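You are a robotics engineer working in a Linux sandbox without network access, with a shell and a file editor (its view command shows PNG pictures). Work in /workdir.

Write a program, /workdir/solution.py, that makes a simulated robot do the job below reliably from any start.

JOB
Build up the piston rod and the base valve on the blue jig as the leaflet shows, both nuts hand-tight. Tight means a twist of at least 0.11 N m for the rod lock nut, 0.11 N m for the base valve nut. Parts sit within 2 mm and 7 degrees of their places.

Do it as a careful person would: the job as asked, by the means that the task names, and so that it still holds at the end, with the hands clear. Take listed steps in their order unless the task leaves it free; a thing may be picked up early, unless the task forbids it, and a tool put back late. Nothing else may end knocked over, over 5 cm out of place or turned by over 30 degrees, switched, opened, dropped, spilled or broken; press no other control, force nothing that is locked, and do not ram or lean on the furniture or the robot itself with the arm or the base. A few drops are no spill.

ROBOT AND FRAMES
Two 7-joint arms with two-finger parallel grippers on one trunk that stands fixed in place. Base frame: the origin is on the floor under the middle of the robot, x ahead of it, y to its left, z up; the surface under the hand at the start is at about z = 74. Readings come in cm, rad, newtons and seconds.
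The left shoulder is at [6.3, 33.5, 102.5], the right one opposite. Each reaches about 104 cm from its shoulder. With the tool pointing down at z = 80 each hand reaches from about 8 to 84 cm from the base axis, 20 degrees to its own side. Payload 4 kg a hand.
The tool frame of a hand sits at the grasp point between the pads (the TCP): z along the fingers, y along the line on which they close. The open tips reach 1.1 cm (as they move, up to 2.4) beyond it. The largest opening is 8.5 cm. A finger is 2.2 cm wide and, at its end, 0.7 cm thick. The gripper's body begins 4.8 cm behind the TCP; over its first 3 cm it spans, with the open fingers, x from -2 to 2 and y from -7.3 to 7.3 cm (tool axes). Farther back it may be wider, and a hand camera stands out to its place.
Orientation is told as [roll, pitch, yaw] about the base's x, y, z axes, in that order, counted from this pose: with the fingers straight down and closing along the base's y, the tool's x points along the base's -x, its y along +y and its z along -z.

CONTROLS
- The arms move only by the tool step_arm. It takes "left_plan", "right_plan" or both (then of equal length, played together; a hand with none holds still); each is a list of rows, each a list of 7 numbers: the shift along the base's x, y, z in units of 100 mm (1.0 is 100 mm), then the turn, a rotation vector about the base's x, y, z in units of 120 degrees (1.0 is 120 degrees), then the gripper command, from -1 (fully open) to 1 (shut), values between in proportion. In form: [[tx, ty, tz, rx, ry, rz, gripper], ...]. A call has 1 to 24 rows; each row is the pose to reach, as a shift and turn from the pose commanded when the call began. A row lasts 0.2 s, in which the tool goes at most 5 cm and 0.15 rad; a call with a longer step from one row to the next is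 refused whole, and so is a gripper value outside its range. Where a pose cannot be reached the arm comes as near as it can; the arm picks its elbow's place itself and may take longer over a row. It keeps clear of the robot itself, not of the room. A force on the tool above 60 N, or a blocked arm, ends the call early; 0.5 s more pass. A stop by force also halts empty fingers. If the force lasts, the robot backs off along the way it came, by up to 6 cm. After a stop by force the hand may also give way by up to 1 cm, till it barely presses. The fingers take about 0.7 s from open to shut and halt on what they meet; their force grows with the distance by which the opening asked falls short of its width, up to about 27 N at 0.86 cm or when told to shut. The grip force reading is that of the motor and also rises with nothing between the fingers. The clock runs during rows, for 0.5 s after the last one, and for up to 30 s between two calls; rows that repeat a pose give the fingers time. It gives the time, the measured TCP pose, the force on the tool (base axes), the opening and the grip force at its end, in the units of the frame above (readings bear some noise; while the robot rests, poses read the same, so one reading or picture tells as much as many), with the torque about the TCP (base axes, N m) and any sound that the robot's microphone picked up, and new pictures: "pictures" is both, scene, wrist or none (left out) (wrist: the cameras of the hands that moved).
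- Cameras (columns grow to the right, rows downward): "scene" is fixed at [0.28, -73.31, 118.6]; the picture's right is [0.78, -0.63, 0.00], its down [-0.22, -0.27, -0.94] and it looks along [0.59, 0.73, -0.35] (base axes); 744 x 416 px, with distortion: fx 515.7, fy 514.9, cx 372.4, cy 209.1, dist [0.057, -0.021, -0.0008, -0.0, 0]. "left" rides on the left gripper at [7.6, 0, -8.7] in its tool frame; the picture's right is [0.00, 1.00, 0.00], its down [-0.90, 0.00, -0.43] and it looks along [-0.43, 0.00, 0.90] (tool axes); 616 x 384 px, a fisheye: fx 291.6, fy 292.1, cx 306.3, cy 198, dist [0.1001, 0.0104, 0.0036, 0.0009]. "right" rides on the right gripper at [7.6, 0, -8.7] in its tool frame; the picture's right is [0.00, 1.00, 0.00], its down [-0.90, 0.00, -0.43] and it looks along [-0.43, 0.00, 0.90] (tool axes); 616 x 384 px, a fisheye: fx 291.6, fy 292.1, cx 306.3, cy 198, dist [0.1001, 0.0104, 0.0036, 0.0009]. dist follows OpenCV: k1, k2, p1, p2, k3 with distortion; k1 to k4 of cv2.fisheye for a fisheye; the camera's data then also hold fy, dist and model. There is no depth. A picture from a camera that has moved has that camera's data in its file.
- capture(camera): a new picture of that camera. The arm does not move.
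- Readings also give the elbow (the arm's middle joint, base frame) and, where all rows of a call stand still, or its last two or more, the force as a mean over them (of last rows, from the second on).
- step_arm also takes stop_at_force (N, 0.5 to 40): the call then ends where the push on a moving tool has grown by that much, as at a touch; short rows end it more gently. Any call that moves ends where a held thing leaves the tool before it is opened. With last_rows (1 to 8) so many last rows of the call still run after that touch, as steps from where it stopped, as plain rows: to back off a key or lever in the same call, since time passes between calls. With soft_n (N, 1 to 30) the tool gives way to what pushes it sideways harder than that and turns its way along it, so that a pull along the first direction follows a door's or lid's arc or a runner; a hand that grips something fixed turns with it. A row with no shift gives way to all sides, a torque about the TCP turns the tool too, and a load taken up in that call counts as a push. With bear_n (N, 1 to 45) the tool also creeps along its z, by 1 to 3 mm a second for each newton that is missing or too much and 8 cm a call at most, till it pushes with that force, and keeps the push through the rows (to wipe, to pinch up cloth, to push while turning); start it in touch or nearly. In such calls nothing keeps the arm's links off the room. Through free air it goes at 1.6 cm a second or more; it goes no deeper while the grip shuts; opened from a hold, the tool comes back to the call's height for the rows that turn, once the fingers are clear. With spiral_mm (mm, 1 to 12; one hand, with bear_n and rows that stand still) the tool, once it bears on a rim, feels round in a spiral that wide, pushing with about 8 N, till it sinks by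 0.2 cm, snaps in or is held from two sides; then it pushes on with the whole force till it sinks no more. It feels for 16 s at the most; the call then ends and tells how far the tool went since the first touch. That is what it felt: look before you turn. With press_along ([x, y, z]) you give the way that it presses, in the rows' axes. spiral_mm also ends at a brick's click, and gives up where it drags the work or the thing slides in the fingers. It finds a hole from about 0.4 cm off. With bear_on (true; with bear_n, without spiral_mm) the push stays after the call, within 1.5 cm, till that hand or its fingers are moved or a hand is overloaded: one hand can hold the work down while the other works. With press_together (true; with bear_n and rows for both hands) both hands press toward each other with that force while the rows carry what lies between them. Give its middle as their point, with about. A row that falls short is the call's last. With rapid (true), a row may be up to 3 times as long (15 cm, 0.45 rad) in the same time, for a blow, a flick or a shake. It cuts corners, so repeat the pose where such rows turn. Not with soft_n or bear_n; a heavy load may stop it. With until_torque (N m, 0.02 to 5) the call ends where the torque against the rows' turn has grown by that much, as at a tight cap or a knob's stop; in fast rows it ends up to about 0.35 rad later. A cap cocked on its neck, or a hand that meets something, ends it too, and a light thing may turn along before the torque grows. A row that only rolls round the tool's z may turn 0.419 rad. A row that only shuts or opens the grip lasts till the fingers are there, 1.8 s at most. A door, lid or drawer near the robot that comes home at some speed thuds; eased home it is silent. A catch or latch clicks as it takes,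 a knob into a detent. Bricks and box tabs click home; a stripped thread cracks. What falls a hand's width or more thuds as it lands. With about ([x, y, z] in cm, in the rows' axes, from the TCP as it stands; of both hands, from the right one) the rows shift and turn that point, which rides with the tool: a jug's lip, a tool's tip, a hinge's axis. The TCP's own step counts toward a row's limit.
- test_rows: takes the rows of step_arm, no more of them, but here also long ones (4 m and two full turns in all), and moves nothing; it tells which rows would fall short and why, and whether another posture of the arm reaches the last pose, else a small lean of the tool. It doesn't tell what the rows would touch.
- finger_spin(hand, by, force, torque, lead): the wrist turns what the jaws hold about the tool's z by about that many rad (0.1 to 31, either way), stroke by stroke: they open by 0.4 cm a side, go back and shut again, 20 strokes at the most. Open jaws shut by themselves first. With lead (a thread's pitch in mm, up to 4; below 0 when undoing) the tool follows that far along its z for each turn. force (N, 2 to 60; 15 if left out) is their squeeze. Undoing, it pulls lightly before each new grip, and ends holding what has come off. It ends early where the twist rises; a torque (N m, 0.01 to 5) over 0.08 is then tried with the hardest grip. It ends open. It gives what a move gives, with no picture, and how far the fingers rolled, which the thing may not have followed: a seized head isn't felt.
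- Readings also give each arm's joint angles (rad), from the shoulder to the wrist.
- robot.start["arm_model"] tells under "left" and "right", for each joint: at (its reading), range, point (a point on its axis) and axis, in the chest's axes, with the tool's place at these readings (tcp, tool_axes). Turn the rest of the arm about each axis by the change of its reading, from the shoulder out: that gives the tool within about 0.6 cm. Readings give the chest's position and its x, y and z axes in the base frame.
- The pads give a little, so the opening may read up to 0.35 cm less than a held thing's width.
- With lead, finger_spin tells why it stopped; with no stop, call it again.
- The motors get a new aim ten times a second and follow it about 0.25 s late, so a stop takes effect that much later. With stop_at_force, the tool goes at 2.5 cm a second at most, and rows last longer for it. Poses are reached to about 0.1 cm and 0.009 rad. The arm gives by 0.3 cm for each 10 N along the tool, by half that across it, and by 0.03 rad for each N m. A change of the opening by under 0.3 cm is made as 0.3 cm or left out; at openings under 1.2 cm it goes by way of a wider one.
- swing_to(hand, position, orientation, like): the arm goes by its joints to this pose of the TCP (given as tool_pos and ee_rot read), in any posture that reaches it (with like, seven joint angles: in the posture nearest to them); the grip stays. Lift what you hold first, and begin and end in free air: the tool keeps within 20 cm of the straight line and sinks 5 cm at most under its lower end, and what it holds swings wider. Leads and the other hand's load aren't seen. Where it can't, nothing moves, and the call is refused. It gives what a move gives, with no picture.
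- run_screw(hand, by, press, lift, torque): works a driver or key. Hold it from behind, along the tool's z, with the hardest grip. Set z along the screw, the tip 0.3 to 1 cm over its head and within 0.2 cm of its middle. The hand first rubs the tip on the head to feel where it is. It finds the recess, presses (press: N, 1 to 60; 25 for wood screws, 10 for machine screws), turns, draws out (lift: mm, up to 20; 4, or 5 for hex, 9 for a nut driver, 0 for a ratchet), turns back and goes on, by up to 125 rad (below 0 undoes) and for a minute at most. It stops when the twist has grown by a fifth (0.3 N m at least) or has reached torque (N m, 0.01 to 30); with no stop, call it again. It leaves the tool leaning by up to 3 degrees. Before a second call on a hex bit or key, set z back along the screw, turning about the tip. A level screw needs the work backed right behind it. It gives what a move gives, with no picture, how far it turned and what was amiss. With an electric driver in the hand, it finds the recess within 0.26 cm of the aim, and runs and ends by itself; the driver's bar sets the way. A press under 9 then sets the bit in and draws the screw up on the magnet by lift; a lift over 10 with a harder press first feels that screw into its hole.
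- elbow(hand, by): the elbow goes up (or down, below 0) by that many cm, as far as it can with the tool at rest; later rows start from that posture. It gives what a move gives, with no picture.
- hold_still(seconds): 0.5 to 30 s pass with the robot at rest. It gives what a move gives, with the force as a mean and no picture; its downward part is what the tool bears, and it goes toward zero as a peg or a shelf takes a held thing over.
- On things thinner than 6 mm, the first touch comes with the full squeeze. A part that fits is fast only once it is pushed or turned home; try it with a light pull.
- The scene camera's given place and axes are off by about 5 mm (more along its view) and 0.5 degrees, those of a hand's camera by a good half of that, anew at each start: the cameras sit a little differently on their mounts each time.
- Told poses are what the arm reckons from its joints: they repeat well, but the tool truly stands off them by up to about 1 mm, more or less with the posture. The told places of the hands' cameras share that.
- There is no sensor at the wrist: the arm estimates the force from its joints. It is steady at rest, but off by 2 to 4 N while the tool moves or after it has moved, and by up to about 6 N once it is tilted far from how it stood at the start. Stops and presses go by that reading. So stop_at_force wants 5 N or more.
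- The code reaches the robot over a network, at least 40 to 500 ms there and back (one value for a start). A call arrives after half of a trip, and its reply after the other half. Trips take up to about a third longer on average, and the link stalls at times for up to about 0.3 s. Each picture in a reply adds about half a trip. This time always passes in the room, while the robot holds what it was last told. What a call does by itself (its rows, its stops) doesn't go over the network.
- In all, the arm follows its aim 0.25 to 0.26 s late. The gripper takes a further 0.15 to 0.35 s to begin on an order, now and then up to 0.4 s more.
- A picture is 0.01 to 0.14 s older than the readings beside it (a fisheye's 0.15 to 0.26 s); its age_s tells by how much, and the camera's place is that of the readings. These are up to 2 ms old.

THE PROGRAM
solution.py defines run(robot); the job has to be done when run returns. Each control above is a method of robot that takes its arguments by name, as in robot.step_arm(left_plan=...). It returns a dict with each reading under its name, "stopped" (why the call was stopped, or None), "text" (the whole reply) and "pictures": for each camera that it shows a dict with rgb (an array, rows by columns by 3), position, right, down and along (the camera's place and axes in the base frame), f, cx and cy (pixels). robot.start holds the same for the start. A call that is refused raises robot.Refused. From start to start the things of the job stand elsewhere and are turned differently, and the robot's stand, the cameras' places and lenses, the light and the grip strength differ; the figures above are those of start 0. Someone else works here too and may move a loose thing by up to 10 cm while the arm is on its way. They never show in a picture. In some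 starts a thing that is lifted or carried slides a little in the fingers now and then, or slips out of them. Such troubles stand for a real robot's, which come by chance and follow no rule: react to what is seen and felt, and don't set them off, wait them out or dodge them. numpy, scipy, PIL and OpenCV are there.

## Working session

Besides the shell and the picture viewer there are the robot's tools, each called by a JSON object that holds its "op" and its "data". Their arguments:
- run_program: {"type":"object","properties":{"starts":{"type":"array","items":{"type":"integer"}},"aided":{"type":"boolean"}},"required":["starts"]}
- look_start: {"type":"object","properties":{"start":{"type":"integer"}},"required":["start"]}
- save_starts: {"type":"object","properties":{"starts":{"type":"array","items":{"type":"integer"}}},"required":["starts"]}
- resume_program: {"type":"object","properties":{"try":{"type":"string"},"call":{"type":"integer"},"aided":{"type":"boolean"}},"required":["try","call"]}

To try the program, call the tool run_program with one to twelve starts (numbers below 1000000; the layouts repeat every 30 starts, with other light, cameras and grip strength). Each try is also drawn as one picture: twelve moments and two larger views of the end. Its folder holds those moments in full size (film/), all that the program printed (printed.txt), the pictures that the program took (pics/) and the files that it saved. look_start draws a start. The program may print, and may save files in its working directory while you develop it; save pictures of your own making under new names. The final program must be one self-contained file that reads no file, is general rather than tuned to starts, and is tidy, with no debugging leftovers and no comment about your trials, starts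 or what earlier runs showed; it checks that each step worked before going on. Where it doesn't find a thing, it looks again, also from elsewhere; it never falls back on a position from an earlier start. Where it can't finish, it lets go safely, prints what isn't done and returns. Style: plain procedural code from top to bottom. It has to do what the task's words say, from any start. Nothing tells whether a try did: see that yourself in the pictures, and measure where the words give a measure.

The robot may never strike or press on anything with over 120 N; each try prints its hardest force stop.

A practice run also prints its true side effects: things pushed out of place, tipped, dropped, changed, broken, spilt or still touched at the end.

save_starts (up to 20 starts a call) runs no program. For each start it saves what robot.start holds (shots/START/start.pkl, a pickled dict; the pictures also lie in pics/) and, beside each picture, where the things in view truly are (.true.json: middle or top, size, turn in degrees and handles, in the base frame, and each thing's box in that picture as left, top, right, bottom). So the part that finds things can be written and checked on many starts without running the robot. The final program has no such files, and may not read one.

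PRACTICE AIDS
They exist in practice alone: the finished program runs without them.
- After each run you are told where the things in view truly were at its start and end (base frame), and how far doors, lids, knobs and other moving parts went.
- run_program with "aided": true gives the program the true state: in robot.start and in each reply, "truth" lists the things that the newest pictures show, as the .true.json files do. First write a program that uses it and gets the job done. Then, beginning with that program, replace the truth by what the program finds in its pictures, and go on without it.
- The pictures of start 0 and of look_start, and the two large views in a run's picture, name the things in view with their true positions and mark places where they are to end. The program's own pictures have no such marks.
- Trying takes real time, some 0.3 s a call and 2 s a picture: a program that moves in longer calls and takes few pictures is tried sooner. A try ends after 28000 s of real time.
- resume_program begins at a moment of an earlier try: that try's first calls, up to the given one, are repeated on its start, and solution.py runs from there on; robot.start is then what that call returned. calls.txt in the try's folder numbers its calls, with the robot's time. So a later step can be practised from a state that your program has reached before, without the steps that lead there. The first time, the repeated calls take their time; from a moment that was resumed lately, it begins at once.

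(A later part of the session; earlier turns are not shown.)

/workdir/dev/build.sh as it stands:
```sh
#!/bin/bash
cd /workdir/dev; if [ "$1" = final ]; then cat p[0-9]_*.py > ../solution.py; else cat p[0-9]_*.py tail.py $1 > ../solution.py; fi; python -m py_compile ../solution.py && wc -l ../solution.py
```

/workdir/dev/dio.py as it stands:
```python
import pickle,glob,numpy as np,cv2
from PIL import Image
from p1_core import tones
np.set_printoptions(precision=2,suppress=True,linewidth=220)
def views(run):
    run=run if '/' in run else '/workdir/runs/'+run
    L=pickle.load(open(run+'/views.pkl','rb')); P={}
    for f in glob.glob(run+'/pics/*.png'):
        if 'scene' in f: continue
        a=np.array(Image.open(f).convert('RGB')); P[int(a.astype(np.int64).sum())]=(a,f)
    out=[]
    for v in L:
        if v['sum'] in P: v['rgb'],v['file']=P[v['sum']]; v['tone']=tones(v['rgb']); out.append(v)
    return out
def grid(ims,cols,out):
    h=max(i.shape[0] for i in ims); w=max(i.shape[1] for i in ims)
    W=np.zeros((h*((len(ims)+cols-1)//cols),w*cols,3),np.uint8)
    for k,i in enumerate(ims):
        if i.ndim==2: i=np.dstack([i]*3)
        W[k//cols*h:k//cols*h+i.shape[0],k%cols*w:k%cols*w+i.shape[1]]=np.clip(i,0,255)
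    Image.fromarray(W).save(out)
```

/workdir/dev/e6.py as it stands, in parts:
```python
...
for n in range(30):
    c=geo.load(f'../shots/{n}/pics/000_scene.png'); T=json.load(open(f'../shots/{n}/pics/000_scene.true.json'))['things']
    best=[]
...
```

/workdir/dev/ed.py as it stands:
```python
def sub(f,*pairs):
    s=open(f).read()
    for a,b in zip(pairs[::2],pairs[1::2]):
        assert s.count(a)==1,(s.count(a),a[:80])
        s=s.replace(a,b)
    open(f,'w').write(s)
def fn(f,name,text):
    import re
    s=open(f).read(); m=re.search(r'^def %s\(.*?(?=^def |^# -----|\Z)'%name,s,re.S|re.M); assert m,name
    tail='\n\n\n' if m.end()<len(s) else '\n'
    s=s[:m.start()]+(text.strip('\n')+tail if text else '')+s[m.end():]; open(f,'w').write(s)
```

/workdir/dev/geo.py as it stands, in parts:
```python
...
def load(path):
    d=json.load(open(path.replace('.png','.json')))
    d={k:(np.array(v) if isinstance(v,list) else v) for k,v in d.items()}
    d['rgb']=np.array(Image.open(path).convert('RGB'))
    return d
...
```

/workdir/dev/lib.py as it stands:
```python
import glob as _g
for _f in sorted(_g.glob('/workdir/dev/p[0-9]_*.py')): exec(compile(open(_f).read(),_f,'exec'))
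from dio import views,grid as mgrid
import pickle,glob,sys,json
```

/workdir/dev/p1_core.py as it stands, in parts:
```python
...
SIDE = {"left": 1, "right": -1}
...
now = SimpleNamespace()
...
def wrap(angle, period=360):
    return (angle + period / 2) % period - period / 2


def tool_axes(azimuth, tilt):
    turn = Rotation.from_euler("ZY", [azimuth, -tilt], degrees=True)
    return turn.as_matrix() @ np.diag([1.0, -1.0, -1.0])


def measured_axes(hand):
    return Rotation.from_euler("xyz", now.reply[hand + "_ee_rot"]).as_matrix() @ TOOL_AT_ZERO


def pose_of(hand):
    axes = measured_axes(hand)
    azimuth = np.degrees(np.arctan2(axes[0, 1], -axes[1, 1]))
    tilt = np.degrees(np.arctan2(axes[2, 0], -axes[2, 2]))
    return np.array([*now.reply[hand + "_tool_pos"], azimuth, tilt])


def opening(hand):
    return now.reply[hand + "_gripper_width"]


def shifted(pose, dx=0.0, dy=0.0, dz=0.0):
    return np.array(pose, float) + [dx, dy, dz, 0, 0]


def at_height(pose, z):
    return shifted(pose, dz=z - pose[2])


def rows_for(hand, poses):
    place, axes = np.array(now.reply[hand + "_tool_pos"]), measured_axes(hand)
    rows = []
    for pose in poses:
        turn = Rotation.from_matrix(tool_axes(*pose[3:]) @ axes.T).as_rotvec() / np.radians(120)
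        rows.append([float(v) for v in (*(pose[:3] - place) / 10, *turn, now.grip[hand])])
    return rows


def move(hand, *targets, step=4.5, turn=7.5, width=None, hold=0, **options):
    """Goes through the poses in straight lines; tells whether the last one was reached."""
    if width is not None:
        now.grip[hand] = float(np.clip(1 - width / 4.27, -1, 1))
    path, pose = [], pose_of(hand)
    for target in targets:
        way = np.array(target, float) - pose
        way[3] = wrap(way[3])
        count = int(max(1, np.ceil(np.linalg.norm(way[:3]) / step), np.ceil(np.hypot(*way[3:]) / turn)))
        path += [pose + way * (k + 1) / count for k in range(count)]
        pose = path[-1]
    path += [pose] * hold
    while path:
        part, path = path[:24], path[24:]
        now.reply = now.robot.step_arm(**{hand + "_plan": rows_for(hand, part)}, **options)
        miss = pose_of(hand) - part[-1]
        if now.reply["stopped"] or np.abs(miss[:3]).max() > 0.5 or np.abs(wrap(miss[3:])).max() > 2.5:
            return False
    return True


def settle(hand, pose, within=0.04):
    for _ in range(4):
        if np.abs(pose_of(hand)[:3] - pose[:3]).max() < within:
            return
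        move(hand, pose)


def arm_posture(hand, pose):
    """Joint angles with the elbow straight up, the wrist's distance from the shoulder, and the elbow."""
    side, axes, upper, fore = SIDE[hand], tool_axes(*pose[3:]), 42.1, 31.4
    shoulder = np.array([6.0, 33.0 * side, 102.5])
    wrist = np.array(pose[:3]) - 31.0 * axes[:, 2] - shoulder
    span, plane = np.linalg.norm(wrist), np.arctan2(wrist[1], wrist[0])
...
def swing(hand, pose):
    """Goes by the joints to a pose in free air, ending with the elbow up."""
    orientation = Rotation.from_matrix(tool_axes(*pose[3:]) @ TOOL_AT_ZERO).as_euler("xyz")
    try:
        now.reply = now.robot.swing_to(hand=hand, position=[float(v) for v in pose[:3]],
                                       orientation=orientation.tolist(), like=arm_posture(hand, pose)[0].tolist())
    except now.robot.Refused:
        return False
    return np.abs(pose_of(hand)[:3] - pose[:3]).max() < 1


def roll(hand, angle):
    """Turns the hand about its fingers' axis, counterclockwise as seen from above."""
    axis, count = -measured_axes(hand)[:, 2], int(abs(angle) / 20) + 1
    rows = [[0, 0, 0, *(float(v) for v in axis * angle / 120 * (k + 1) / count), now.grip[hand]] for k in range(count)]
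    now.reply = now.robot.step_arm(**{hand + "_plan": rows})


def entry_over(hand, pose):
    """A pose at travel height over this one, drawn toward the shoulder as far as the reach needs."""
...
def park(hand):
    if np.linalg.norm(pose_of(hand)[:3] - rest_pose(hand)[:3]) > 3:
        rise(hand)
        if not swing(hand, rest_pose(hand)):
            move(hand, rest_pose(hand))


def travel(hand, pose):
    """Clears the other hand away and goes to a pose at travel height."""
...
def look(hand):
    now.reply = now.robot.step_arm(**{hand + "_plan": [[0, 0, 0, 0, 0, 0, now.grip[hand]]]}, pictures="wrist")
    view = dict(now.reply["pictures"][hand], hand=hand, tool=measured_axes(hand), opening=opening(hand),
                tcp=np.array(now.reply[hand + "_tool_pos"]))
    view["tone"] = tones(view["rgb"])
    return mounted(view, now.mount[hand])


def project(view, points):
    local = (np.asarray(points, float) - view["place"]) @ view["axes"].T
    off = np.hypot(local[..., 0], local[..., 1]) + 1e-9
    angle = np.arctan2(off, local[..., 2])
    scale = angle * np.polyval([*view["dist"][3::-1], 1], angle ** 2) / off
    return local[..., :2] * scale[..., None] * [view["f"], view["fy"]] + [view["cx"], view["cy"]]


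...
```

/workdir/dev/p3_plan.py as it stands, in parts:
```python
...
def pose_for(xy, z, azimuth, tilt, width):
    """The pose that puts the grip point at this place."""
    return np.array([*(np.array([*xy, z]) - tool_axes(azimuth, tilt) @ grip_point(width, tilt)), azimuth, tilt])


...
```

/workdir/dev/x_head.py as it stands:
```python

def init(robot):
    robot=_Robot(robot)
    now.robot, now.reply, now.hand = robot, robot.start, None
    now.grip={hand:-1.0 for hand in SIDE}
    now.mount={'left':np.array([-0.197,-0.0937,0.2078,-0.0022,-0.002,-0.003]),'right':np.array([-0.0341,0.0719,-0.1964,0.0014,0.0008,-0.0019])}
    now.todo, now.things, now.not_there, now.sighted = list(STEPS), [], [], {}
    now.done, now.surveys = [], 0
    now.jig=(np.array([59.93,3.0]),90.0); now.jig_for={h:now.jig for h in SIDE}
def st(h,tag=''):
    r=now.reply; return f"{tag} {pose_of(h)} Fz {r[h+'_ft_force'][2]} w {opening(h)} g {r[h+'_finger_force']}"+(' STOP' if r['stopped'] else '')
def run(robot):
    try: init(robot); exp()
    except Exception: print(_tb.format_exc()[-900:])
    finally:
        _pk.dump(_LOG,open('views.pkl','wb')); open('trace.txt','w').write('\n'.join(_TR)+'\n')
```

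{"op": "run_program", "data": {"starts": [90], "aided": true}}

```text
start 90: the program ran to its end; ended at 360 s after 183 calls; force stops 0; side effects: none; picture: runs/020_start90/film.png
truly, at the start (base frame, cm): foam buffer middle [70.5, 10.7, 75.3], turned 53.0 degrees; striker cap middle [56.3, 27.4, 74.5], turned 1.0 degrees; rod seal middle [47.4, 29.1, 74.4], turned 149.0 degrees; guide bush middle [49.7, 15.7, 75.0], turned -166.0 degrees; rebound bumper middle [48.7, 0.0, 74.5], turned 120.0 degrees; top-out spring middle [73.3, -8.9, 75.3], turned -150.0 degrees; spring collar middle [74.1, 19.4, 74.4], turned 91.0 degrees; stop plate middle [65.6, -28.8, 76.1], turned -86.0 degrees; small valve disc middle [64.9, -17.7, 76.0], turned -86.0 degrees; large valve disc middle [70.5, -17.3, 76.0], turned -86.0 degrees; banded piston middle [51.7, -25.6, 74.7], turned -132.0 degrees; large valve disc middle [70.8, -22.9, 76.0], turned -86.0 degrees; small valve disc middle [65.2, -23.3, 76.0], turned -86.0 degrees; spacer sleeve middle [55.2, -15.2, 74.5], turned 101.0 degrees; valve body middle [43.3, -32.6, 74.5], turned -36.0 degrees; large valve disc middle [71.2, -28.5, 76.0], turned -86.0 degrees
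truly, at the end (base frame, cm): foam buffer middle [70.5, 10.7, 75.3], turned 53.0 degrees; striker cap middle [56.3, 27.4, 74.5], turned 1.0 degrees; rod seal middle [47.4, 29.1, 74.4], turned 149.0 degrees; guide bush middle [49.7, 15.7, 75.0], turned -166.0 degrees; rebound bumper middle [48.7, 0.0, 74.5], turned 120.0 degrees; top-out spring middle [73.3, -8.9, 75.3], turned -150.0 degrees; spring collar middle [74.1, 19.4, 74.4], turned 91.0 degrees; stop plate middle [65.6, -28.8, 76.1], turned -86.0 degrees; small valve disc middle [64.9, -17.7, 76.0], turned -86.0 degrees; large valve disc middle [70.5, -17.3, 76.0], turned -86.0 degrees; banded piston middle [51.7, -25.6, 74.7], turned -132.0 degrees; large valve disc middle [70.8, -22.9, 76.0], turned -86.0 degrees; small valve disc middle [65.2, -23.3, 76.0], turned -86.0 degrees; spacer sleeve middle [55.2, -15.2, 74.5], turned 101.0 degrees; valve body middle [43.3, -32.6, 74.5], turned -36.0 degrees; large valve disc middle [71.2, -28.5, 76.0], turned -86.0 degrees
```

```bash
cd /workdir/runs/020_start90; cat o1.txt; echo; cat o2.txt; cat printed.txt; cd /workdir/dev; python3 - <<'E'
from lib import *
V=views('020_start90'); A=[]
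for v in V[:2]+V[2:12:3]:
    p=project(v,[41.94,8.36,74.6]).astype(int); im=v['rgb'][max(p[1]-35,0):p[1]+35,p[0]-45:p[0]+45]
    A.append(cv2.resize(im,None,fx=4,fy=4,interpolation=cv2.INTER_CUBIC))
mgrid(A,3,'/tmp/a.png')
E
```

```text
t0 dz0 xy [41.91  8.36] nominal z 76.43
  touch [41.91  8.35 76.33 30.    0.29] Fz 1.0 w 3.04 g 0.1 STOP
  pre [41.9   8.35 76.33 30.   -0.23] Fz 1.7 w 3.04 g 0.1
  shut [42.06  8.48 76.82 30.    0.  ] Fz 7.8 w 1.84 g 29.2
  up [41.96  8.39 77.4  30.   -0.17] Fz 3.6 w 1.44 g 23.3
t0 dz0.1 xy [42.45  7.83] nominal z 76.43
  touch [42.49  7.88 76.33 30.11 -0.11] Fz 1.4 w 2.96 g 0.0 STOP
  pre [42.49  7.82 76.44 29.6  -0.23] Fz 0.9 w 2.96 g 0.0
  shut [42.58  7.96 76.89 29.83  0.11] Fz 8.5 w 1.76 g 29.6
  up [42.38  7.86 77.59 29.89 -0.  ] Fz 1.2 w 1.0 g 0.1 STOP
t0 dz0.2 xy [42.79  7.23] nominal z 76.43
  touch [42.82  7.26 76.34 30.   -0.29] Fz 0.7 w 3.0 g 0.1 STOP
  pre [42.72  7.25 76.5  30.    0.17] Fz 0.1 w 3.0 g 0.0
  shut [42.95  7.31 76.9  29.89  0.23] Fz 7.5 w 1.76 g 27.4
  up [42.88  7.14 77.59 29.88  0.11] Fz 3.1 w 0.92 g 0.1 STOP
t0 dz0.35 xy [42.75  7.39] nominal z 76.43
  touch [42.73  7.34 76.32 30.   -0.11] Fz 1.8 w 3.04 g 0.0 STOP
  pre [42.75  7.36 76.66 30.   -0.11] Fz 1.1 w 3.04 g 0.0
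  shut [42.8   7.43 77.01 30.    0.4 ] Fz 8.0 w 1.68 g 40.8
  up [42.72  7.53 77.6  29.6   0.52] Fz 1.4 w 0.92 g 0.0 STOP
t0 dz0.6 xy [43.15  6.95] nominal z 76.43
  touch [43.15  6.95 76.34 30.11 -0.17] Fz 0.4 w 3.04 g 0.3 STOP
  pre [43.15  6.91 76.92 29.6   0.52] Fz 1.2 w 3.04 g 0.3
  shut [43.22  7.04 77.28 29.6   0.29] Fz 8.3 w 1.52 g 35.1
  up [43.13  6.89 77.62 29.6   0.29] Fz -0.2 w 1.0 g 0.1 STOP
t0 dz0.9 xy [43.02  7.49] nominal z 76.43
  touch [43.05  7.47 76.35 29.88  0.29] Fz 1.3 w 3.0 g 0.0 STOP
  pre [43.    7.43 77.28 29.88  0.29] Fz 0.7 w 3.0 g 0.1
  shut [43.13  7.5  77.59 29.89  0.29] Fz 6.3 w 0.92 g 0.0
  up [43.03  7.45 78.19 29.89 -0.  ] Fz 0.8 w 0.92 g 0.1
t20 dz0 xy [42.94  7.6 ] nominal z 76.66
  touch [42.67  7.46 76.56 29.87 19.6 ] Fz 1.7 w 3.04 g 0.1 STOP
  pre [42.68  7.33 76.57 30.4  20.23] Fz 1.6 w 3.04 g 0.1
  shut [42.78  7.42 77.25 30.33 20.51] Fz 13.6 w 1.4 g 20.3
  up [42.73  7.41 77.44 30.33 20.28] Fz 1.0 w 1.12 g 0.1 STOP
t38 dz0 xy [43.83  8.09] nominal z 76.59
  touch [43.31  7.81 76.49 29.96 38.1 ] Fz 1.3 w 3.0 g 0.3 STOP
  pre [43.33  7.68 76.49 30.   37.59] Fz 0.9 w 3.0 g 0.1
  shut [43.26  7.77 76.56 30.06 37.93] Fz 2.5 w 0.96 g 0.1
  up [43.34  7.72 77.45 30.04 37.99] Fz 0.0 w 0.96 g 0.0
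t38 dz0.05 xy [45.37  8.59] nominal z 76.59
  touch [44.74  8.33 76.51 30.03 37.82] Fz 1.5 w 2.96 g 0.0 STOP
  pre [44.85  8.27 76.5  29.95 37.82] Fz -0.8 w 2.96 g 0.1
  shut [44.88  8.32 76.74 30.01 38.16] Fz 4.5 w 1.0 g 0.9
  up [44.87  8.26 77.53 30.   37.99] Fz 0.7 w 0.96 g 0.0
t38 dz0 xy [46.83  9.53] nominal z 76.59
  touch [46.27  9.22 76.48 29.84 37.99] Fz 0.7 w 2.96 g 0.3 STOP
  pre [46.27  9.22 76.48 29.84 37.99] Fz -0.1 w 2.96 g 0.0
  shut [46.28  9.22 76.7  29.78 38.16] Fz 4.9 w 0.96 g 0.4
  up [46.28  9.2  77.42 29.84 37.99] Fz 0.7 w 0.92 g 0.0
want [53.45  2.68 98.59 30.   38.  ]
zero [0.04 0.06 0.01] [-0.   -0.01]
zero [0.04 0.06 0.01] [-0.   -0.01]
zero [0.04 0.06 0.01] [-0.   -0.01]
zero [0.04 0.06 0.01] [-0.   -0.01]
x.03 [ 0.01  0.06 -0.  ] [-0.   -0.01]
x.03 [-0.01  0.06  0.01] [-0.   -0.01]
x.03 [-0.04  0.06  0.01] [-0.   -0.01]
x.03 [ 0.01 -0.03  0.03] [-0.   -0.01]
x.03 [-0.03 -0.02  0.02] [-0.   -0.01]
x.03 [-0.06 -0.02  0.02] [-0.   -0.01]
x.03 [-0.01  0.05  0.01] [-0.   -0.01]
x.03 [ 0.03 -0.02  0.02] [-0.   -0.01]
x-.03 [ 0.05 -0.02  0.01] [-0.   -0.01]
x-.03 [-0.01  0.05  0.03] [-0.   -0.01]
x-.03 [0.03 0.05 0.04] [-0.   -0.01]
x-.03 [ 0.02  0.01 -0.  ] [-0.   -0.01]
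x-.03 [0.04 0.01 0.01] [-0.   -0.01]
x-.03 [-0.08  0.01 -0.  ] [-0.   -0.01]
x-.03 [-0.03 -0.   -0.01] [-0.   -0.01]
x-.03 [-0. -0. -0.] [-0.   -0.01]
y.1 [-0.02  0.05 -0.01] [-0.   -0.01]
y.1 [-0.02 -0.06 -0.02] [-0.   -0.01]
y.1 [-0.   -0.   -0.02] [-0.   -0.01]
y.1 [-0.01  0.02 -0.  ] [-0.   -0.01]
y-.1 [-0.03 -0.02 -0.03] [-0.   -0.01]
y-.1 [-0.01 -0.07 -0.04] [-0.   -0.01]
y-.1 [-0.01  0.03 -0.03] [-0.   -0.01]
y-.1 [-0.02 -0.01 -0.03] [-0.   -0.01]
zero [-0.02  0.01 -0.03] [-0.   -0.01]
zero [-0.02  0.01 -0.03] [-0.   -0.01]
dn [ 0.02  0.02 -0.  ] [-0.   -0.01]
up [-0.03  0.01 -0.01] [-0.   -0.01]
dn [-0.   -0.01 -0.03] [-0.   -0.01]
up [-0.08 -0.   -0.  ] [-0.   -0.01]
dn [-0.02 -0.01 -0.06] [-0.   -0.01]
up [-0.08 -0.    0.02] [-0.11 -0.01]
dn [-0.04 -0.02 -0.04] [-0.   -0.01]
up [-0.04  0.02  0.01] [-0.   -0.01]
dn+hold [-0.02 -0.01 -0.  ] [-0.   -0.01]
up [-0.03  0.01 -0.05] [-0.   -0.01]
dn+hold [-0.02 -0.   -0.02] [-0.   -0.01]
up [-0.06 -0.02 -0.02] [-0.   -0.01]
dn+hold [-0.04 -0.02  0.03] [-0.   -0.01]
up [-0.01 -0.02 -0.05] [-0.   -0.01]
```

View /tmp/a.png

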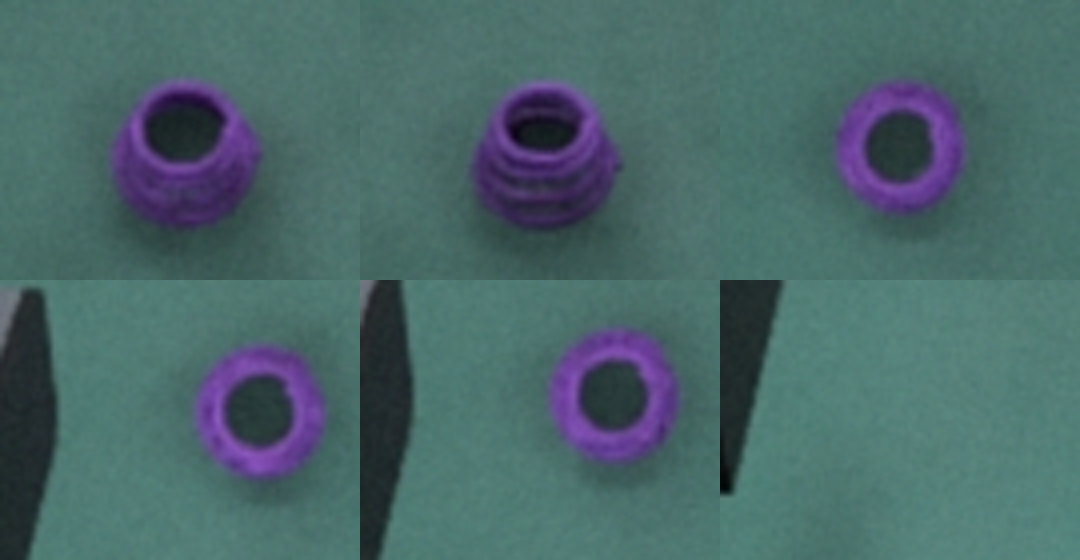

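```bash
cd /workdir/runs/012_start0; ls pics | grep png | tr '\n' ' '; python3 - <<'E'
import glob,sys,json,cv2,numpy as np
sys.path.insert(0,'/workdir/dev')
from lib import *
from PIL import Image
A=[]
for f in sorted(glob.glob('pics/*right.png'))[-9:-3]:
    im=np.array(Image.open(f).convert('RGB'))[90:230,226:386]
    im=cv2.resize(np.clip(im*1.4,0,255).astype(np.uint8),None,fx=2.6,fy=2.6,interpolation=cv2.INTER_CUBIC); cv2.putText(im,f[5:8],(2,14),0,.5,(255,255,255)); A.append(im)
    try: print(f,[t for t in json.load(open(f.replace('.png','.true.json'))) if 'cone' in t['name']])
    except Exception as e: pass
mgrid(A,3,'/tmp/a.png')
E
```

```text
345_right.png 348_right.png 354_right.png 358_right.png 363_right.png 366_right.png 373_right.png 379_right.png 384_right.png 387_right.png 394_right.png 400_right.png 404_right.png 408_right.png 414_right.png 419_right.png 419_scene.png 
```

View /tmp/a.png

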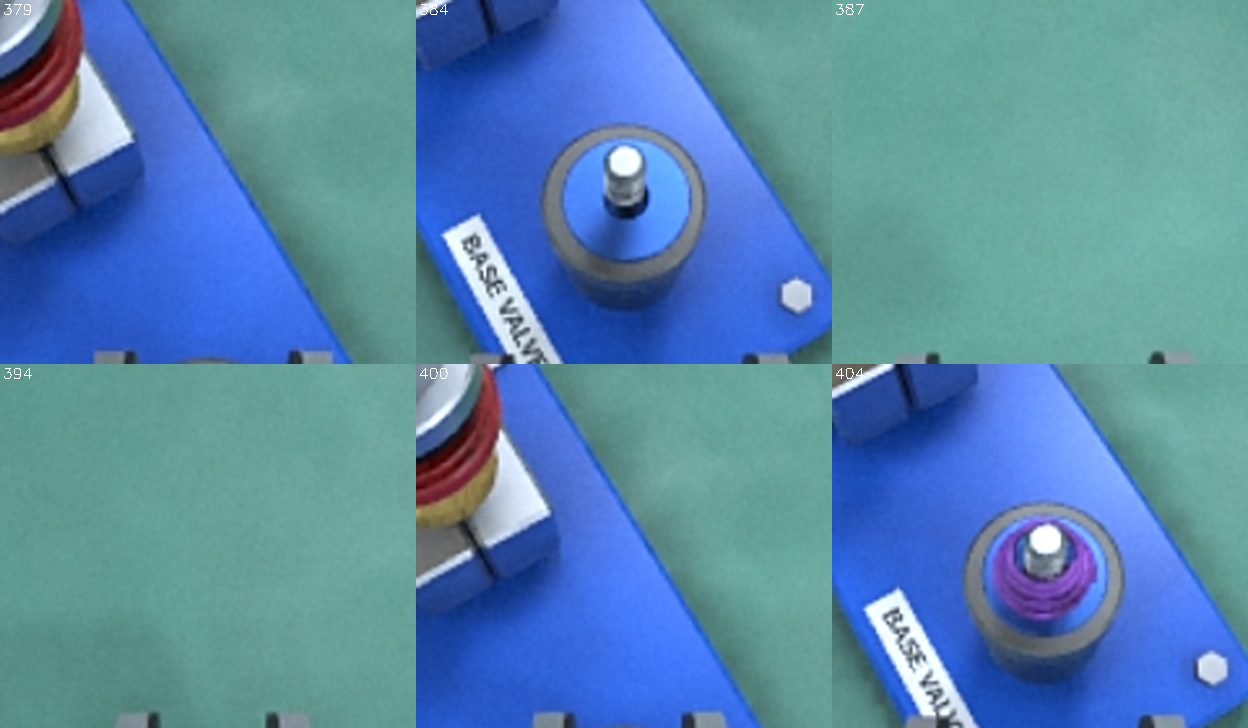

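```bash
cd /workdir/runs/012_start0; python3 - <<'E'
import glob,sys,json,cv2,numpy as np
sys.path.insert(0,'/workdir/dev')
from lib import *
from PIL import Image
A=[]
for k in (387,394,400):
    f=f'pics/{k}_right.png'
    im=np.array(Image.open(f).convert('RGB'))[215:315,256:356]
    im=cv2.resize(np.clip(im*1.5,0,255).astype(np.uint8),None,fx=4,fy=4,interpolation=cv2.INTER_CUBIC); cv2.putText(im,f[5:8],(2,14),0,.5,(255,255,255)); A.append(im)
mgrid(A,3,'/tmp/a.png')
L=pickle.load(open('log.pkl','rb'))
print(type(L),len(L))
for r in L:
    if isinstance(r,dict) and 872<r.get('clock',0)<892: print(r['clock'],r['right_tool_pos'],r['right_ft_force'],r['right_gripper_width'],r['right_finger_force'],[(t['centre'],t['tilt'],t['size']) for t in r.get('truth') or [] if 'cone' in t['name']])
E
```

```text
<class 'list'> 72
872.4 [41.82, 7.79, 103.97] [-1.2, 2.6, -0.6] 3.89 0.1 [([42.0, 8.4, 74.6], 0, [2.3, 2.3, 1.2])]
875.8 [41.81, 7.75, 81.72] [0.3, 1.6, -0.1] 3.55 0.0 [([42.0, 8.4, 74.6], 0, [2.3, 2.3, 1.2])]
877.7 [41.82, 7.78, 77.17] [-0.3, 1.5, 0.3] 3.55 0.1 [([42.0, 8.4, 74.6], 0, [2.3, 2.3, 1.2])]
879.1 [41.75, 7.85, 76.67] [-0.8, 1.7, 0.5] 3.55 0.1 [([42.0, 8.4, 74.6], 0, [2.3, 2.3, 1.2])]
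880.2 [41.85, 7.76, 76.69] [-1.2, 1.7, 0.2] 3.55 0.1 [([42.0, 8.4, 74.6], 0, [2.3, 2.3, 1.2])]
881.3 [41.81, 7.74, 76.65] [-1.4, 2.3, 0.4] 3.55 0.0 [([42.0, 8.4, 74.6], 0, [2.3, 2.3, 1.2])]
882.3 [41.75, 7.78, 76.68] [-1.6, 1.1, 0.1] 3.55 0.0 [([42.0, 8.4, 74.6], 0, [2.3, 2.3, 1.2])]
883.6 [41.87, 7.81, 76.83] [-1.5, 1.1, 4.0] 1.92 20.5 [([42.1, 8.4, 74.6], 0, [2.3, 2.3, 1.2])]
885.7 [41.72, 7.79, 78.48] [-1.5, 1.9, -0.5] 1.92 19.6 [([41.9, 8.4, 76.2], 1, [2.3, 2.3, 1.2])]
888.9 [41.77, 7.82, 101.94] [-0.7, 2.0, -0.3] 1.92 20.1 [([42.0, 8.4, 99.7], 0, [2.3, 2.3, 1.2])]
```

View /tmp/a.png

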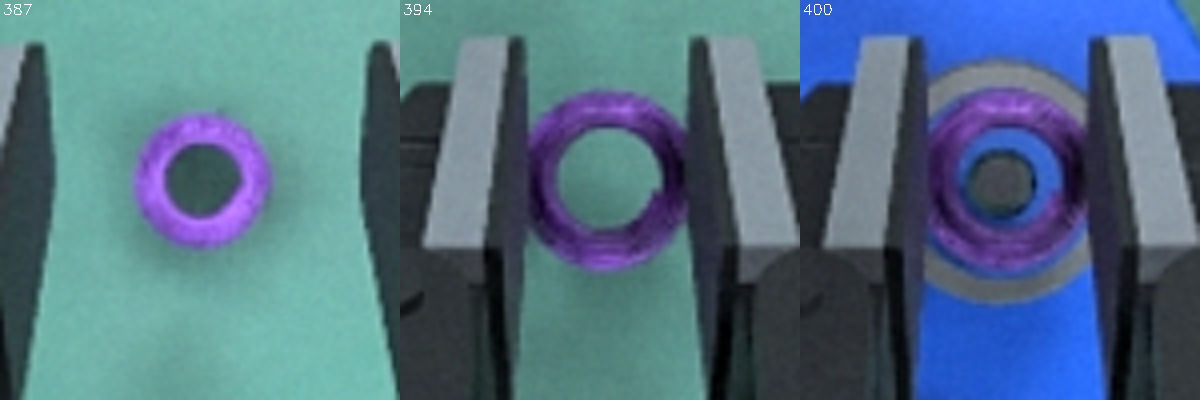

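```bash
cd /workdir/runs; grep -h -i -o -E ".{0,140}(short|commanded).{0,120}" 00*/printed.txt 01[0-5]*/printed.txt | grep -v "^short\|STOP" | sed -E 's/[0-9.-]+/N/g' | sort | uniq -c | sort -rn | head -8 | cut -c1-300; python3 - <<'E'
import pickle,glob,re,collections
C=collections.Counter()
for f in glob.glob('/workdir/runs/0*/log.pkl'):
    try: L=pickle.load(open(f,'rb'))
    except: continue
    for r in L:
        if isinstance(r,dict) and 'text' in r:
            for l in r['text'].split('\n'):
                if l and not l.startswith(('left_','right_','chest','clock','left joints','right joints')): C[re.sub(r'[-\d.]+','N',l)[:230]]+=1
for k,n in C.most_common(16): print(n,k)
E
```

```text
      2 N, N] w N N ['right hand out of reach, approached as far as the arm can: row N (row N: joint N at its end (N is at the shoulder); short by N cm and N rad)']
      2  a turn about the tool's z of: [N, N]", "stopped in row N (left hand): the force on the tool changed by as much as was asked; the commanded pose now lies on the row's line, as far along as the tool got"]
      1 {'stopped': None, 'text': 'right hand would fall short: row N (row N: joint N at its end (N is at the shoulder); short by N cm and N rad; no clear posture reaches the last pose from here; it does with the tool turned by [N, N
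      1 {'stopped': None, 'text': 'left hand would fall short: row N (row N: joint N at its end (N is at the shoulder); short by N cm and N rad; no clear posture reaches the last pose from here; it does with the tool turned by [N, N
      1 right hand would fall short: row N, N (row N: joint N at its end (N is at the shoulder); short by N cm and N rad; another posture of the arm reaches the last pose)
      1 N, N] rad about the base axes)', 'left hand would fall short': 'row N (row N: joint N at its end (N is at the shoulder); short by N cm and N rad; no clear posture reaches the last pose from here; it does with the tool turned by [N, N
      1 , N] rad about the base axes)', 'right hand would fall short': 'row N (row N: joint N at its end (N is at the shoulder); short by N cm and N rad; no clear posture reaches the last pose from here; it does with the tool turned by [N, N
13 fingers rolled: N
13 strokes: N
13 right hand out of reach, approached as far as the arm can: row N (row N: joint N at its end (N is at the shoulder); short by N cm and N rad)
3 stopped in row N (left hand): the force on the tool changed by as much as was asked; the commanded pose now lies on the row's line, as far along as the tool got
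3 right hand out of reach, approached as far as the arm can: row N (row N: joint N, N at its end (N is at the shoulder); short by N cm and N rad)
3 stopped in row N (right hand): the force on the tool changed by as much as was asked; the commanded pose now lies on the row's line, as far along as the tool got
2 stopped: the twist at the wrist rose to the torque asked for
1 stopped in row N (right hand): the torque grew by the amount asked; the commanded pose is now the measured one
1 heard: thud
```

```bash
cd /workdir/dev
python3 - <<'E'
from ed import *
f='p1_core.py'
fn(f,'rows_for','''
def note(hand, reply, wanted=None):
    """Keeps a reply, and the pose from which the hand's next rows count: its readings scatter round that pose."""
    now.reply = reply
    place, axes = np.array(reply[hand + "_tool_pos"]), measured_axes(hand)
    if wanted is not None and np.abs(wanted[:3] - place).max() < 0.12:
        turn = Rotation.from_matrix(tool_axes(*wanted[3:]) @ axes.T).as_rotvec()
        place, axes = place + 0.7 * (wanted[:3] - place), Rotation.from_rotvec(0.7 * turn).as_matrix() @ axes
    now.aim[hand] = place, axes


def rows_for(hand, poses):
    place, axes = now.aim[hand]
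    rows = []
    for pose in poses:
        turn = Rotation.from_matrix(tool_axes(*pose[3:]) @ axes.T).as_rotvec() / np.radians(120)
        rows.append([float(v) for v in (*(pose[:3] - place) / 10, *turn, now.grip[hand])])
    return rows


def set_width(hand, width):
    now.grip[hand] = float(np.clip(1 - width / 4.27, -1, 1))


def jaws(hand, width, **options):
    set_width(hand, width)
    now.reply = now.robot.step_arm(**{hand + "_plan": [[0, 0, 0, 0, 0, 0, now.grip[hand]]] * 3}, **options)
''')
fn(f,'move','''
def move(hand, *targets, step=4.5, turn=7.5, width=None, hold=0, **options):
    """Goes through the poses in straight lines; tells whether the last one was reached."""
    if width is not None:
        set_width(hand, width)
    path, pose = [], pose_of(hand)
    for target in targets:
        way = np.array(target, float) - pose
        way[3] = wrap(way[3])
        count = int(max(1, np.ceil(np.linalg.norm(way[:3]) / step), np.ceil(np.hypot(*way[3:]) / turn)))
        path += [pose + way * (k + 1) / count for k in range(count)]
        pose = path[-1]
    path += [pose] * hold
    while path:
        part, path = path[:24], path[24:]
        note(hand, now.robot.step_arm(**{hand + "_plan": rows_for(hand, part)}, **options), part[-1])
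        miss = pose_of(hand) - part[-1]
        if now.reply["stopped"] or np.abs(miss[:3]).max() > 0.5 or np.abs(wrap(miss[3:])).max() > 2.5:
            return False
    return True


def lower(hand, pose, step, force):
    """Goes straight down to the pose; tells whether it got there without a touch."""
    heights = np.linspace(pose_of(hand)[2], pose[2], int(abs(pose_of(hand)[2] - pose[2]) / step) + 2)[1:]
    for first in range(0, len(heights), 24):
        rows = rows_for(hand, [at_height(pose, z) for z in heights[first:first + 24]])
        reply = now.robot.step_arm(**{hand + "_plan": rows}, stop_at_force=force)
        note(hand, reply, at_height(pose, reply[hand + "_tool_pos"][2] if reply["stopped"] else heights[first:first + 24][-1]))
        if reply["stopped"]:
            return False
    return True
''')
sub(f,'''        now.reply = now.robot.swing_to(hand=hand, position=[float(v) for v in pose[:3]],
                                       orientation=orientation.tolist(), like=arm_posture(hand, pose)[0].tolist())''',
'''        note(hand, now.robot.swing_to(hand=hand, position=[float(v) for v in pose[:3]], orientation=orientation.tolist(),
                                      like=arm_posture(hand, pose)[0].tolist()), pose)''',
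'''    now.reply = now.robot.step_arm(**{hand + "_plan": rows})


def entry''','''    note(hand, now.robot.step_arm(**{hand + "_plan": rows}))


def entry''')
sub('x_head.py',"    now.done, now.surveys = [], 0\n","    now.done, now.surveys, now.aim = [], 0, {}\n    for h in SIDE: note(h,robot.start)\n")
E
cat x_head.py > x2.py; cat >> x2.py <<'E'
def cone():
    t=[t for t in _TRUTH[0] if 'cone' in t['name']]
    return (np.array(t[0]['centre']),t[0]['tilt']) if t else (np.zeros(3),-1)
def exp():
    h='right'; xy=np.array([41.94,8.36]); n='cone spring'; out=[]
    park('left')
    travel(h,pose_for(xy,100,30,38,2))
    for t,dz,w in ((0,0,2.15),(0,0,2.0),(0,0,1.8),(0,0,1.3),(0,-.3,1.3),(0,-.6,1.3),(0,-.3,2.0),(0,.15,1.0),(38,0,2.0),(38,-.3,2.0),(38,-.3,1.3),(38,.15,1.0)):
        move(h,pose_for(xy,79.5,30,38,2),width=5,hold=1); look(h); c,ti=cone()
        if ti!=0: out.append(f'lost {c} {ti}'); break
        xy=c[:2]; q=pose_for(xy,74,30,t,2.2)
        move(h,shifted(q,dz=3),width=3.1,hold=2); move(h,shifted(q,dz=.4),step=.5)
        lower(h,shifted(q,dz=-.5),.05,5); zt=pose_of(h)[2]; z=at_height(q,zt)
        now.reply=now.robot.step_arm(right_plan=rows_for(h,[shifted(z,dz=dz)])); now.aim[h]=(shifted(z,dz=dz)[:3],now.aim[h][1]); f0=now.reply[h+'_ft_force'][2]
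        jaws(h,w); r=now.reply; a=f"shut dz {pose_of(h)[2]-zt:.2f} Fz {r[h+'_ft_force'][2]} w {opening(h)} g {r[h+'_finger_force']}"
        move(h,shifted(z,dz=1.2),step=.3,hold=10); look(h); r=now.reply; c,ti=cone(); b=f"up w {opening(h)} g {r[h+'_finger_force']} cone z {c[2]} tilt {ti}"
        lower(h,z,.2,6); jaws(h,3.1); move(h,shifted(z,dz=3))
        out.append(f't{t} dz{dz} w{w} touch {zt-q[2]:.2f} F0 {f0} | {a} | {b}')
    open('o1.txt','w').write('\n'.join(out)+'\n')
E
./build.sh x2.py
```

```text
1017 ../solution.py
```

{"op": "run_program", "data": {"starts": [0,90,60], "aided": true}}

```text
start 0: the program ran to its end; ended at 21 s after 4 calls; force stops 0; side effects: none; picture: runs/021_start0/film.png
truly, at the start (base frame, cm): foam buffer middle [70.5, 10.7, 75.3], turned 53.0 degrees; striker cap middle [56.3, 27.4, 74.5], turned 1.0 degrees; rod seal middle [47.4, 29.1, 74.4], turned 149.0 degrees; guide bush middle [49.7, 15.7, 75.0], turned -166.0 degrees; rebound bumper middle [48.7, 0.0, 74.5], turned 120.0 degrees; top-out spring middle [73.3, -8.8, 75.3], turned -150.0 degrees; spring collar middle [74.1, 19.4, 74.4], turned 91.0 degrees; stop plate middle [65.6, -28.8, 76.1], turned -86.0 degrees; small valve disc middle [64.9, -17.6, 76.0], turned -86.0 degrees; large valve disc middle [70.5, -17.3, 76.0], turned -86.0 degrees; banded piston middle [51.7, -25.6, 74.7], turned -132.0 degrees; large valve disc middle [70.8, -22.9, 76.0], turned -86.0 degrees; small valve disc middle [65.3, -23.2, 76.0], turned -86.0 degrees; spacer sleeve middle [55.2, -15.2, 74.5], turned 101.0 degrees; valve body middle [43.4, -32.6, 74.5], turned -36.0 degrees; large valve disc middle [71.2, -28.4, 76.0], turned -86.0 degrees
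truly, at the end (base frame, cm): foam buffer middle [70.5, 10.7, 75.3], turned 53.0 degrees; striker cap middle [56.3, 27.4, 74.5], turned 1.0 degrees; rod seal middle [47.4, 29.1, 74.4], turned 149.0 degrees; guide bush middle [49.7, 15.7, 75.0], turned -166.0 degrees; rebound bumper middle [48.7, 0.0, 74.5], turned 120.0 degrees; top-out spring middle [73.3, -8.8, 75.3], turned -150.0 degrees; spring collar middle [74.1, 19.4, 74.4], turned 91.0 degrees; stop plate middle [65.6, -28.8, 76.1], turned -86.0 degrees; small valve disc middle [64.9, -17.6, 76.0], turned -86.0 degrees; large valve disc middle [70.5, -17.3, 76.0], turned -86.0 degrees; banded piston middle [51.7, -25.6, 74.7], turned -132.0 degrees; large valve disc middle [70.8, -22.9, 76.0], turned -86.0 degrees; small valve disc middle [65.3, -23.2, 76.0], turned -86.0 degrees; spacer sleeve middle [55.2, -15.2, 74.5], turned 101.0 degrees; valve body middle [43.4, -32.6, 74.5], turned -36.0 degrees; large valve disc middle [71.2, -28.4, 76.0], turned -86.0 degrees

start 90: the program ran to its end; ended at 21 s after 4 calls; force stops 0; side effects: none; picture: runs/021_start90/film.png
truly, at the start (base frame, cm): foam buffer middle [70.5, 10.7, 75.3], turned 53.0 degrees; striker cap middle [56.3, 27.4, 74.5], turned 1.0 degrees; rod seal middle [47.4, 29.1, 74.4], turned 149.0 degrees; guide bush middle [49.7, 15.7, 75.0], turned -166.0 degrees; rebound bumper middle [48.7, 0.0, 74.5], turned 120.0 degrees; top-out spring middle [73.3, -8.9, 75.3], turned -150.0 degrees; spring collar middle [74.1, 19.4, 74.4], turned 91.0 degrees; stop plate middle [65.6, -28.8, 76.1], turned -86.0 degrees; small valve disc middle [64.9, -17.7, 76.0], turned -86.0 degrees; large valve disc middle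 [70.5, -17.3, 76.0], turned -86.0 degrees; banded piston middle [51.7, -25.6, 74.7], turned -132.0 degrees; large valve disc middle [70.8, -22.9, 76.0], turned -86.0 degrees; small valve disc middle [65.2, -23.3, 76.0], turned -86.0 degrees; spacer sleeve middle [55.2, -15.2, 74.5], turned 101.0 degrees; valve body middle [43.3, -32.6, 74.5], turned -36.0 degrees; large valve disc middle [71.2, -28.5, 76.0], turned -86.0 degrees
truly, at the end (base frame, cm): foam buffer middle [70.5, 10.7, 75.3], turned 53.0 degrees; striker cap middle [56.3, 27.4, 74.5], turned 1.0 degrees; rod seal middle [47.4, 29.1, 74.4], turned 149.0 degrees; guide bush middle [49.7, 15.7, 75.0], turned -166.0 degrees; rebound bumper middle [48.7, 0.0, 74.5], turned 120.0 degrees; top-out spring middle [73.3, -8.9, 75.3], turned -150.0 degrees; spring collar middle [74.1, 19.4, 74.4], turned 91.0 degrees; stop plate middle [65.6, -28.8, 76.1], turned -86.0 degrees; small valve disc middle [64.9, -17.7, 76.0], turned -86.0 degrees; large valve disc middle [70.5, -17.3, 76.0], turned -86.0 degrees; banded piston middle [51.7, -25.6, 74.7], turned -132.0 degrees; large valve disc middle [70.8, -22.9, 76.0], turned -86.0 degrees; small valve disc middle [65.2, -23.3, 76.0], turned -86.0 degrees; spacer sleeve middle [55.2, -15.2, 74.5], turned 101.0 degrees; valve body middle [43.3, -32.6, 74.5], turned -36.0 degrees; large valve disc middle [71.2, -28.5, 76.0], turned -86.0 degrees

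start 60: the program ran to its end; ended at 20 s after 4 calls; force stops 0; side effects: none; picture: runs/021_start60/film.png
truly, at the start (base frame, cm): foam buffer middle [70.5, 10.7, 75.3], turned 53.0 degrees; striker cap middle [56.3, 27.4, 74.5], turned 1.0 degrees; rod seal middle [47.4, 29.1, 74.4], turned 149.0 degrees; guide bush middle [49.7, 15.7, 75.0], turned -166.0 degrees; rebound bumper middle [48.7, 0.0, 74.5], turned 120.0 degrees; top-out spring middle [73.3, -8.9, 75.3], turned -150.0 degrees; spring collar middle [74.1, 19.4, 74.4], turned 91.0 degrees; stop plate middle [65.6, -28.8, 76.1], turned -86.0 degrees; small valve disc middle [64.9, -17.7, 76.0], turned -86.0 degrees; large valve disc middle [70.5, -17.3, 76.0], turned -86.0 degrees; banded piston middle [51.7, -25.6, 74.7], turned -132.0 degrees; large valve disc middle [70.8, -22.9, 76.0], turned -86.0 degrees; small valve disc middle [65.2, -23.3, 76.0], turned -86.0 degrees; spacer sleeve middle [55.2, -15.2, 74.5], turned 101.0 degrees; valve body middle [43.3, -32.6, 74.5], turned -36.0 degrees; large valve disc middle [71.2, -28.5, 76.0], turned -86.0 degrees
truly, at the end (base frame, cm): foam buffer middle [70.5, 10.7, 75.3], turned 53.0 degrees; striker cap middle [56.3, 27.4, 74.5], turned 1.0 degrees; rod seal middle [47.4, 29.1, 74.4], turned 149.0 degrees; guide bush middle [49.7, 15.7, 75.0], turned -166.0 degrees; rebound bumper middle [48.7, 0.0, 74.5], turned 120.0 degrees; top-out spring middle [73.3, -8.9, 75.3], turned -150.0 degrees; spring collar middle [74.1, 19.4, 74.4], turned 91.0 degrees; stop plate middle [65.6, -28.8, 76.1], turned -86.0 degrees; small valve disc middle [64.9, -17.7, 76.0], turned -86.0 degrees; large valve disc middle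 [70.5, -17.3, 76.0], turned -86.0 degrees; banded piston middle [51.7, -25.6, 74.7], turned -132.0 degrees; large valve disc middle [70.8, -22.9, 76.0], turned -86.0 degrees; small valve disc middle [65.2, -23.3, 76.0], turned -86.0 degrees; spacer sleeve middle [55.2, -15.2, 74.5], turned 101.0 degrees; valve body middle [43.3, -32.6, 74.5], turned -36.0 degrees; large valve disc middle [71.2, -28.5, 76.0], turned -86.0 degrees
```

```bash
cd /workdir/runs; tail -n 20 021_*/o1.txt; cat 021_*/printed.txt
```

```text
==> 021_start0/o1.txt <==
lost [0. 0. 0.] -1

==> 021_start60/o1.txt <==
lost [0. 0. 0.] -1

==> 021_start90/o1.txt <==
lost [0. 0. 0.] -1
```

```bash
cd /workdir/dev; sed -i 's/,30,38,2)/,75,38,2)/g; s/pose_for(xy,74,30,t,2.2)/pose_for(xy,74,75,t,2.2)/; s/if ti!=0: out/if ti>5 or ti<0: out/' x2.py; ./build.sh x2.py
```

```text
1017 ../solution.py
```

{"op": "run_program", "data": {"starts": [0,90], "aided": true}}

```text
start 0: the program ran to its end; ended at 15 s after 4 calls; force stops 0; side effects: none; picture: runs/022_start0/film.png
truly, at the start (base frame, cm): foam buffer middle [70.5, 10.7, 75.3], turned 53.0 degrees; striker cap middle [56.3, 27.4, 74.5], turned 1.0 degrees; rod seal middle [47.4, 29.1, 74.4], turned 149.0 degrees; guide bush middle [49.7, 15.7, 75.0], turned -166.0 degrees; rebound bumper middle [48.7, 0.0, 74.5], turned 120.0 degrees; top-out spring middle [73.3, -8.8, 75.3], turned -150.0 degrees; spring collar middle [74.1, 19.4, 74.4], turned 91.0 degrees; stop plate middle [65.6, -28.8, 76.1], turned -86.0 degrees; small valve disc middle [64.9, -17.6, 76.0], turned -86.0 degrees; large valve disc middle [70.5, -17.3, 76.0], turned -86.0 degrees; banded piston middle [51.7, -25.6, 74.7], turned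 -132.0 degrees; large valve disc middle [70.8, -22.9, 76.0], turned -86.0 degrees; small valve disc middle [65.3, -23.2, 76.0], turned -86.0 degrees; spacer sleeve middle [55.2, -15.2, 74.5], turned 101.0 degrees; valve body middle [43.4, -32.6, 74.5], turned -36.0 degrees; large valve disc middle [71.2, -28.4, 76.0], turned -86.0 degrees
truly, at the end (base frame, cm): foam buffer middle [70.5, 10.7, 75.3], turned 53.0 degrees; striker cap middle [56.3, 27.4, 74.5], turned 1.0 degrees; rod seal middle [47.4, 29.1, 74.4], turned 149.0 degrees; guide bush middle [49.7, 15.7, 75.0], turned -166.0 degrees; rebound bumper middle [48.7, 0.0, 74.5], turned 120.0 degrees; top-out spring middle [73.3, -8.8, 75.3], turned -150.0 degrees; spring collar middle [74.1, 19.4, 74.4], turned 91.0 degrees; stop plate middle [65.6, -28.8, 76.1], turned -86.0 degrees; small valve disc middle [64.9, -17.6, 76.0], turned -86.0 degrees; large valve disc middle [70.5, -17.3, 76.0], turned -86.0 degrees; banded piston middle [51.7, -25.6, 74.7], turned -132.0 degrees; large valve disc middle [70.8, -22.9, 76.0], turned -86.0 degrees; small valve disc middle [65.3, -23.2, 76.0], turned -86.0 degrees; spacer sleeve middle [55.2, -15.2, 74.5], turned 101.0 degrees; valve body middle [43.4, -32.6, 74.5], turned -36.0 degrees; large valve disc middle [71.2, -28.4, 76.0], turned -86.0 degrees

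start 90: the program ran to its end; ended at 15 s after 4 calls; force stops 0; side effects: none; picture: runs/022_start90/film.png
truly, at the start (base frame, cm): foam buffer middle [70.5, 10.7, 75.3], turned 53.0 degrees; striker cap middle [56.3, 27.4, 74.5], turned 1.0 degrees; rod seal middle [47.4, 29.1, 74.4], turned 149.0 degrees; guide bush middle [49.7, 15.7, 75.0], turned -166.0 degrees; rebound bumper middle [48.7, 0.0, 74.5], turned 120.0 degrees; top-out spring middle [73.3, -8.9, 75.3], turned -150.0 degrees; spring collar middle [74.1, 19.4, 74.4], turned 91.0 degrees; stop plate middle [65.6, -28.8, 76.1], turned -86.0 degrees; small valve disc middle [64.9, -17.7, 76.0], turned -86.0 degrees; large valve disc middle [70.5, -17.3, 76.0], turned -86.0 degrees; banded piston middle [51.7, -25.6, 74.7], turned -132.0 degrees; large valve disc middle [70.8, -22.9, 76.0], turned -86.0 degrees; small valve disc middle [65.2, -23.3, 76.0], turned -86.0 degrees; spacer sleeve middle [55.2, -15.2, 74.5], turned 101.0 degrees; valve body middle [43.3, -32.6, 74.5], turned -36.0 degrees; large valve disc middle [71.2, -28.5, 76.0], turned -86.0 degrees
truly, at the end (base frame, cm): foam buffer middle [70.5, 10.7, 75.3], turned 53.0 degrees; striker cap middle [56.3, 27.4, 74.5], turned 1.0 degrees; rod seal middle [47.4, 29.1, 74.4], turned 149.0 degrees; guide bush middle [49.7, 15.7, 75.0], turned -166.0 degrees; rebound bumper middle [48.7, 0.0, 74.5], turned 120.0 degrees; top-out spring middle [73.3, -8.9, 75.3], turned -150.0 degrees; spring collar middle [74.1, 19.4, 74.4], turned 91.0 degrees; stop plate middle [65.6, -28.8, 76.1], turned -86.0 degrees; small valve disc middle [64.9, -17.7, 76.0], turned -86.0 degrees; large valve disc middle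 [70.5, -17.3, 76.0], turned -86.0 degrees; banded piston middle [51.7, -25.6, 74.7], turned -132.0 degrees; large valve disc middle [70.8, -22.9, 76.0], turned -86.0 degrees; small valve disc middle [65.2, -23.3, 76.0], turned -86.0 degrees; spacer sleeve middle [55.2, -15.2, 74.5], turned 101.0 degrees; valve body middle [43.3, -32.6, 74.5], turned -36.0 degrees; large valve disc middle [71.2, -28.5, 76.0], turned -86.0 degrees
```

```bash
cd /workdir/runs; tail -n 20 022_*/o1.txt; cat 022_*/printed.txt
```

```text
==> 022_start0/o1.txt <==
lost [0. 0. 0.] -1

==> 022_start90/o1.txt <==
lost [0. 0. 0.] -1
```

```bash
cd /workdir/runs; python3 - <<'E'
import pickle
V=pickle.load(open('022_start0/views.pkl','rb')); print([t['name'] for t in V[-1]['truth']], V[-1]['tcp'])
L=pickle.load(open('012_start0/log.pkl','rb'))
for r in L:
    if r['clock'] in (875.8,883.6): print([t['name'] for t in r['truth']])
E
cat 022_start0/trace.txt | cut -c1-200; cat 022_start0/calls.txt
```

```text
['foam buffer', 'striker cap', 'rod seal', 'guide bush', 'rebound bumper', 'top-out spring', 'spring collar', 'stop plate', 'small valve disc', 'large valve disc', 'banded piston', 'large valve disc', 'small valve disc', 'spacer sleeve', 'valve body', 'large valve disc'] [41.77  7.76 82.12]
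['foam buffer', 'striker cap', 'rod seal', 'guide bush', 'rebound bumper', 'top-out spring', 'spring collar', 'stop plate', 'banded piston', 'large valve disc', 'spacer sleeve', 'valve body', 'large valve disc', 'cone spring', 'valve bolt', 'rod lock nut']
['foam buffer', 'striker cap', 'rod seal', 'guide bush', 'rebound bumper', 'top-out spring', 'spring collar', 'stop plate', 'banded piston', 'large valve disc', 'spacer sleeve', 'valve body', 'large valve disc', 'cone spring', 'valve bolt', 'rod lock nut']

1 5.9 s swing_to
2 10.7 s swing_to
3 13.4 s step_arm
4 14.5 s step_arm
```

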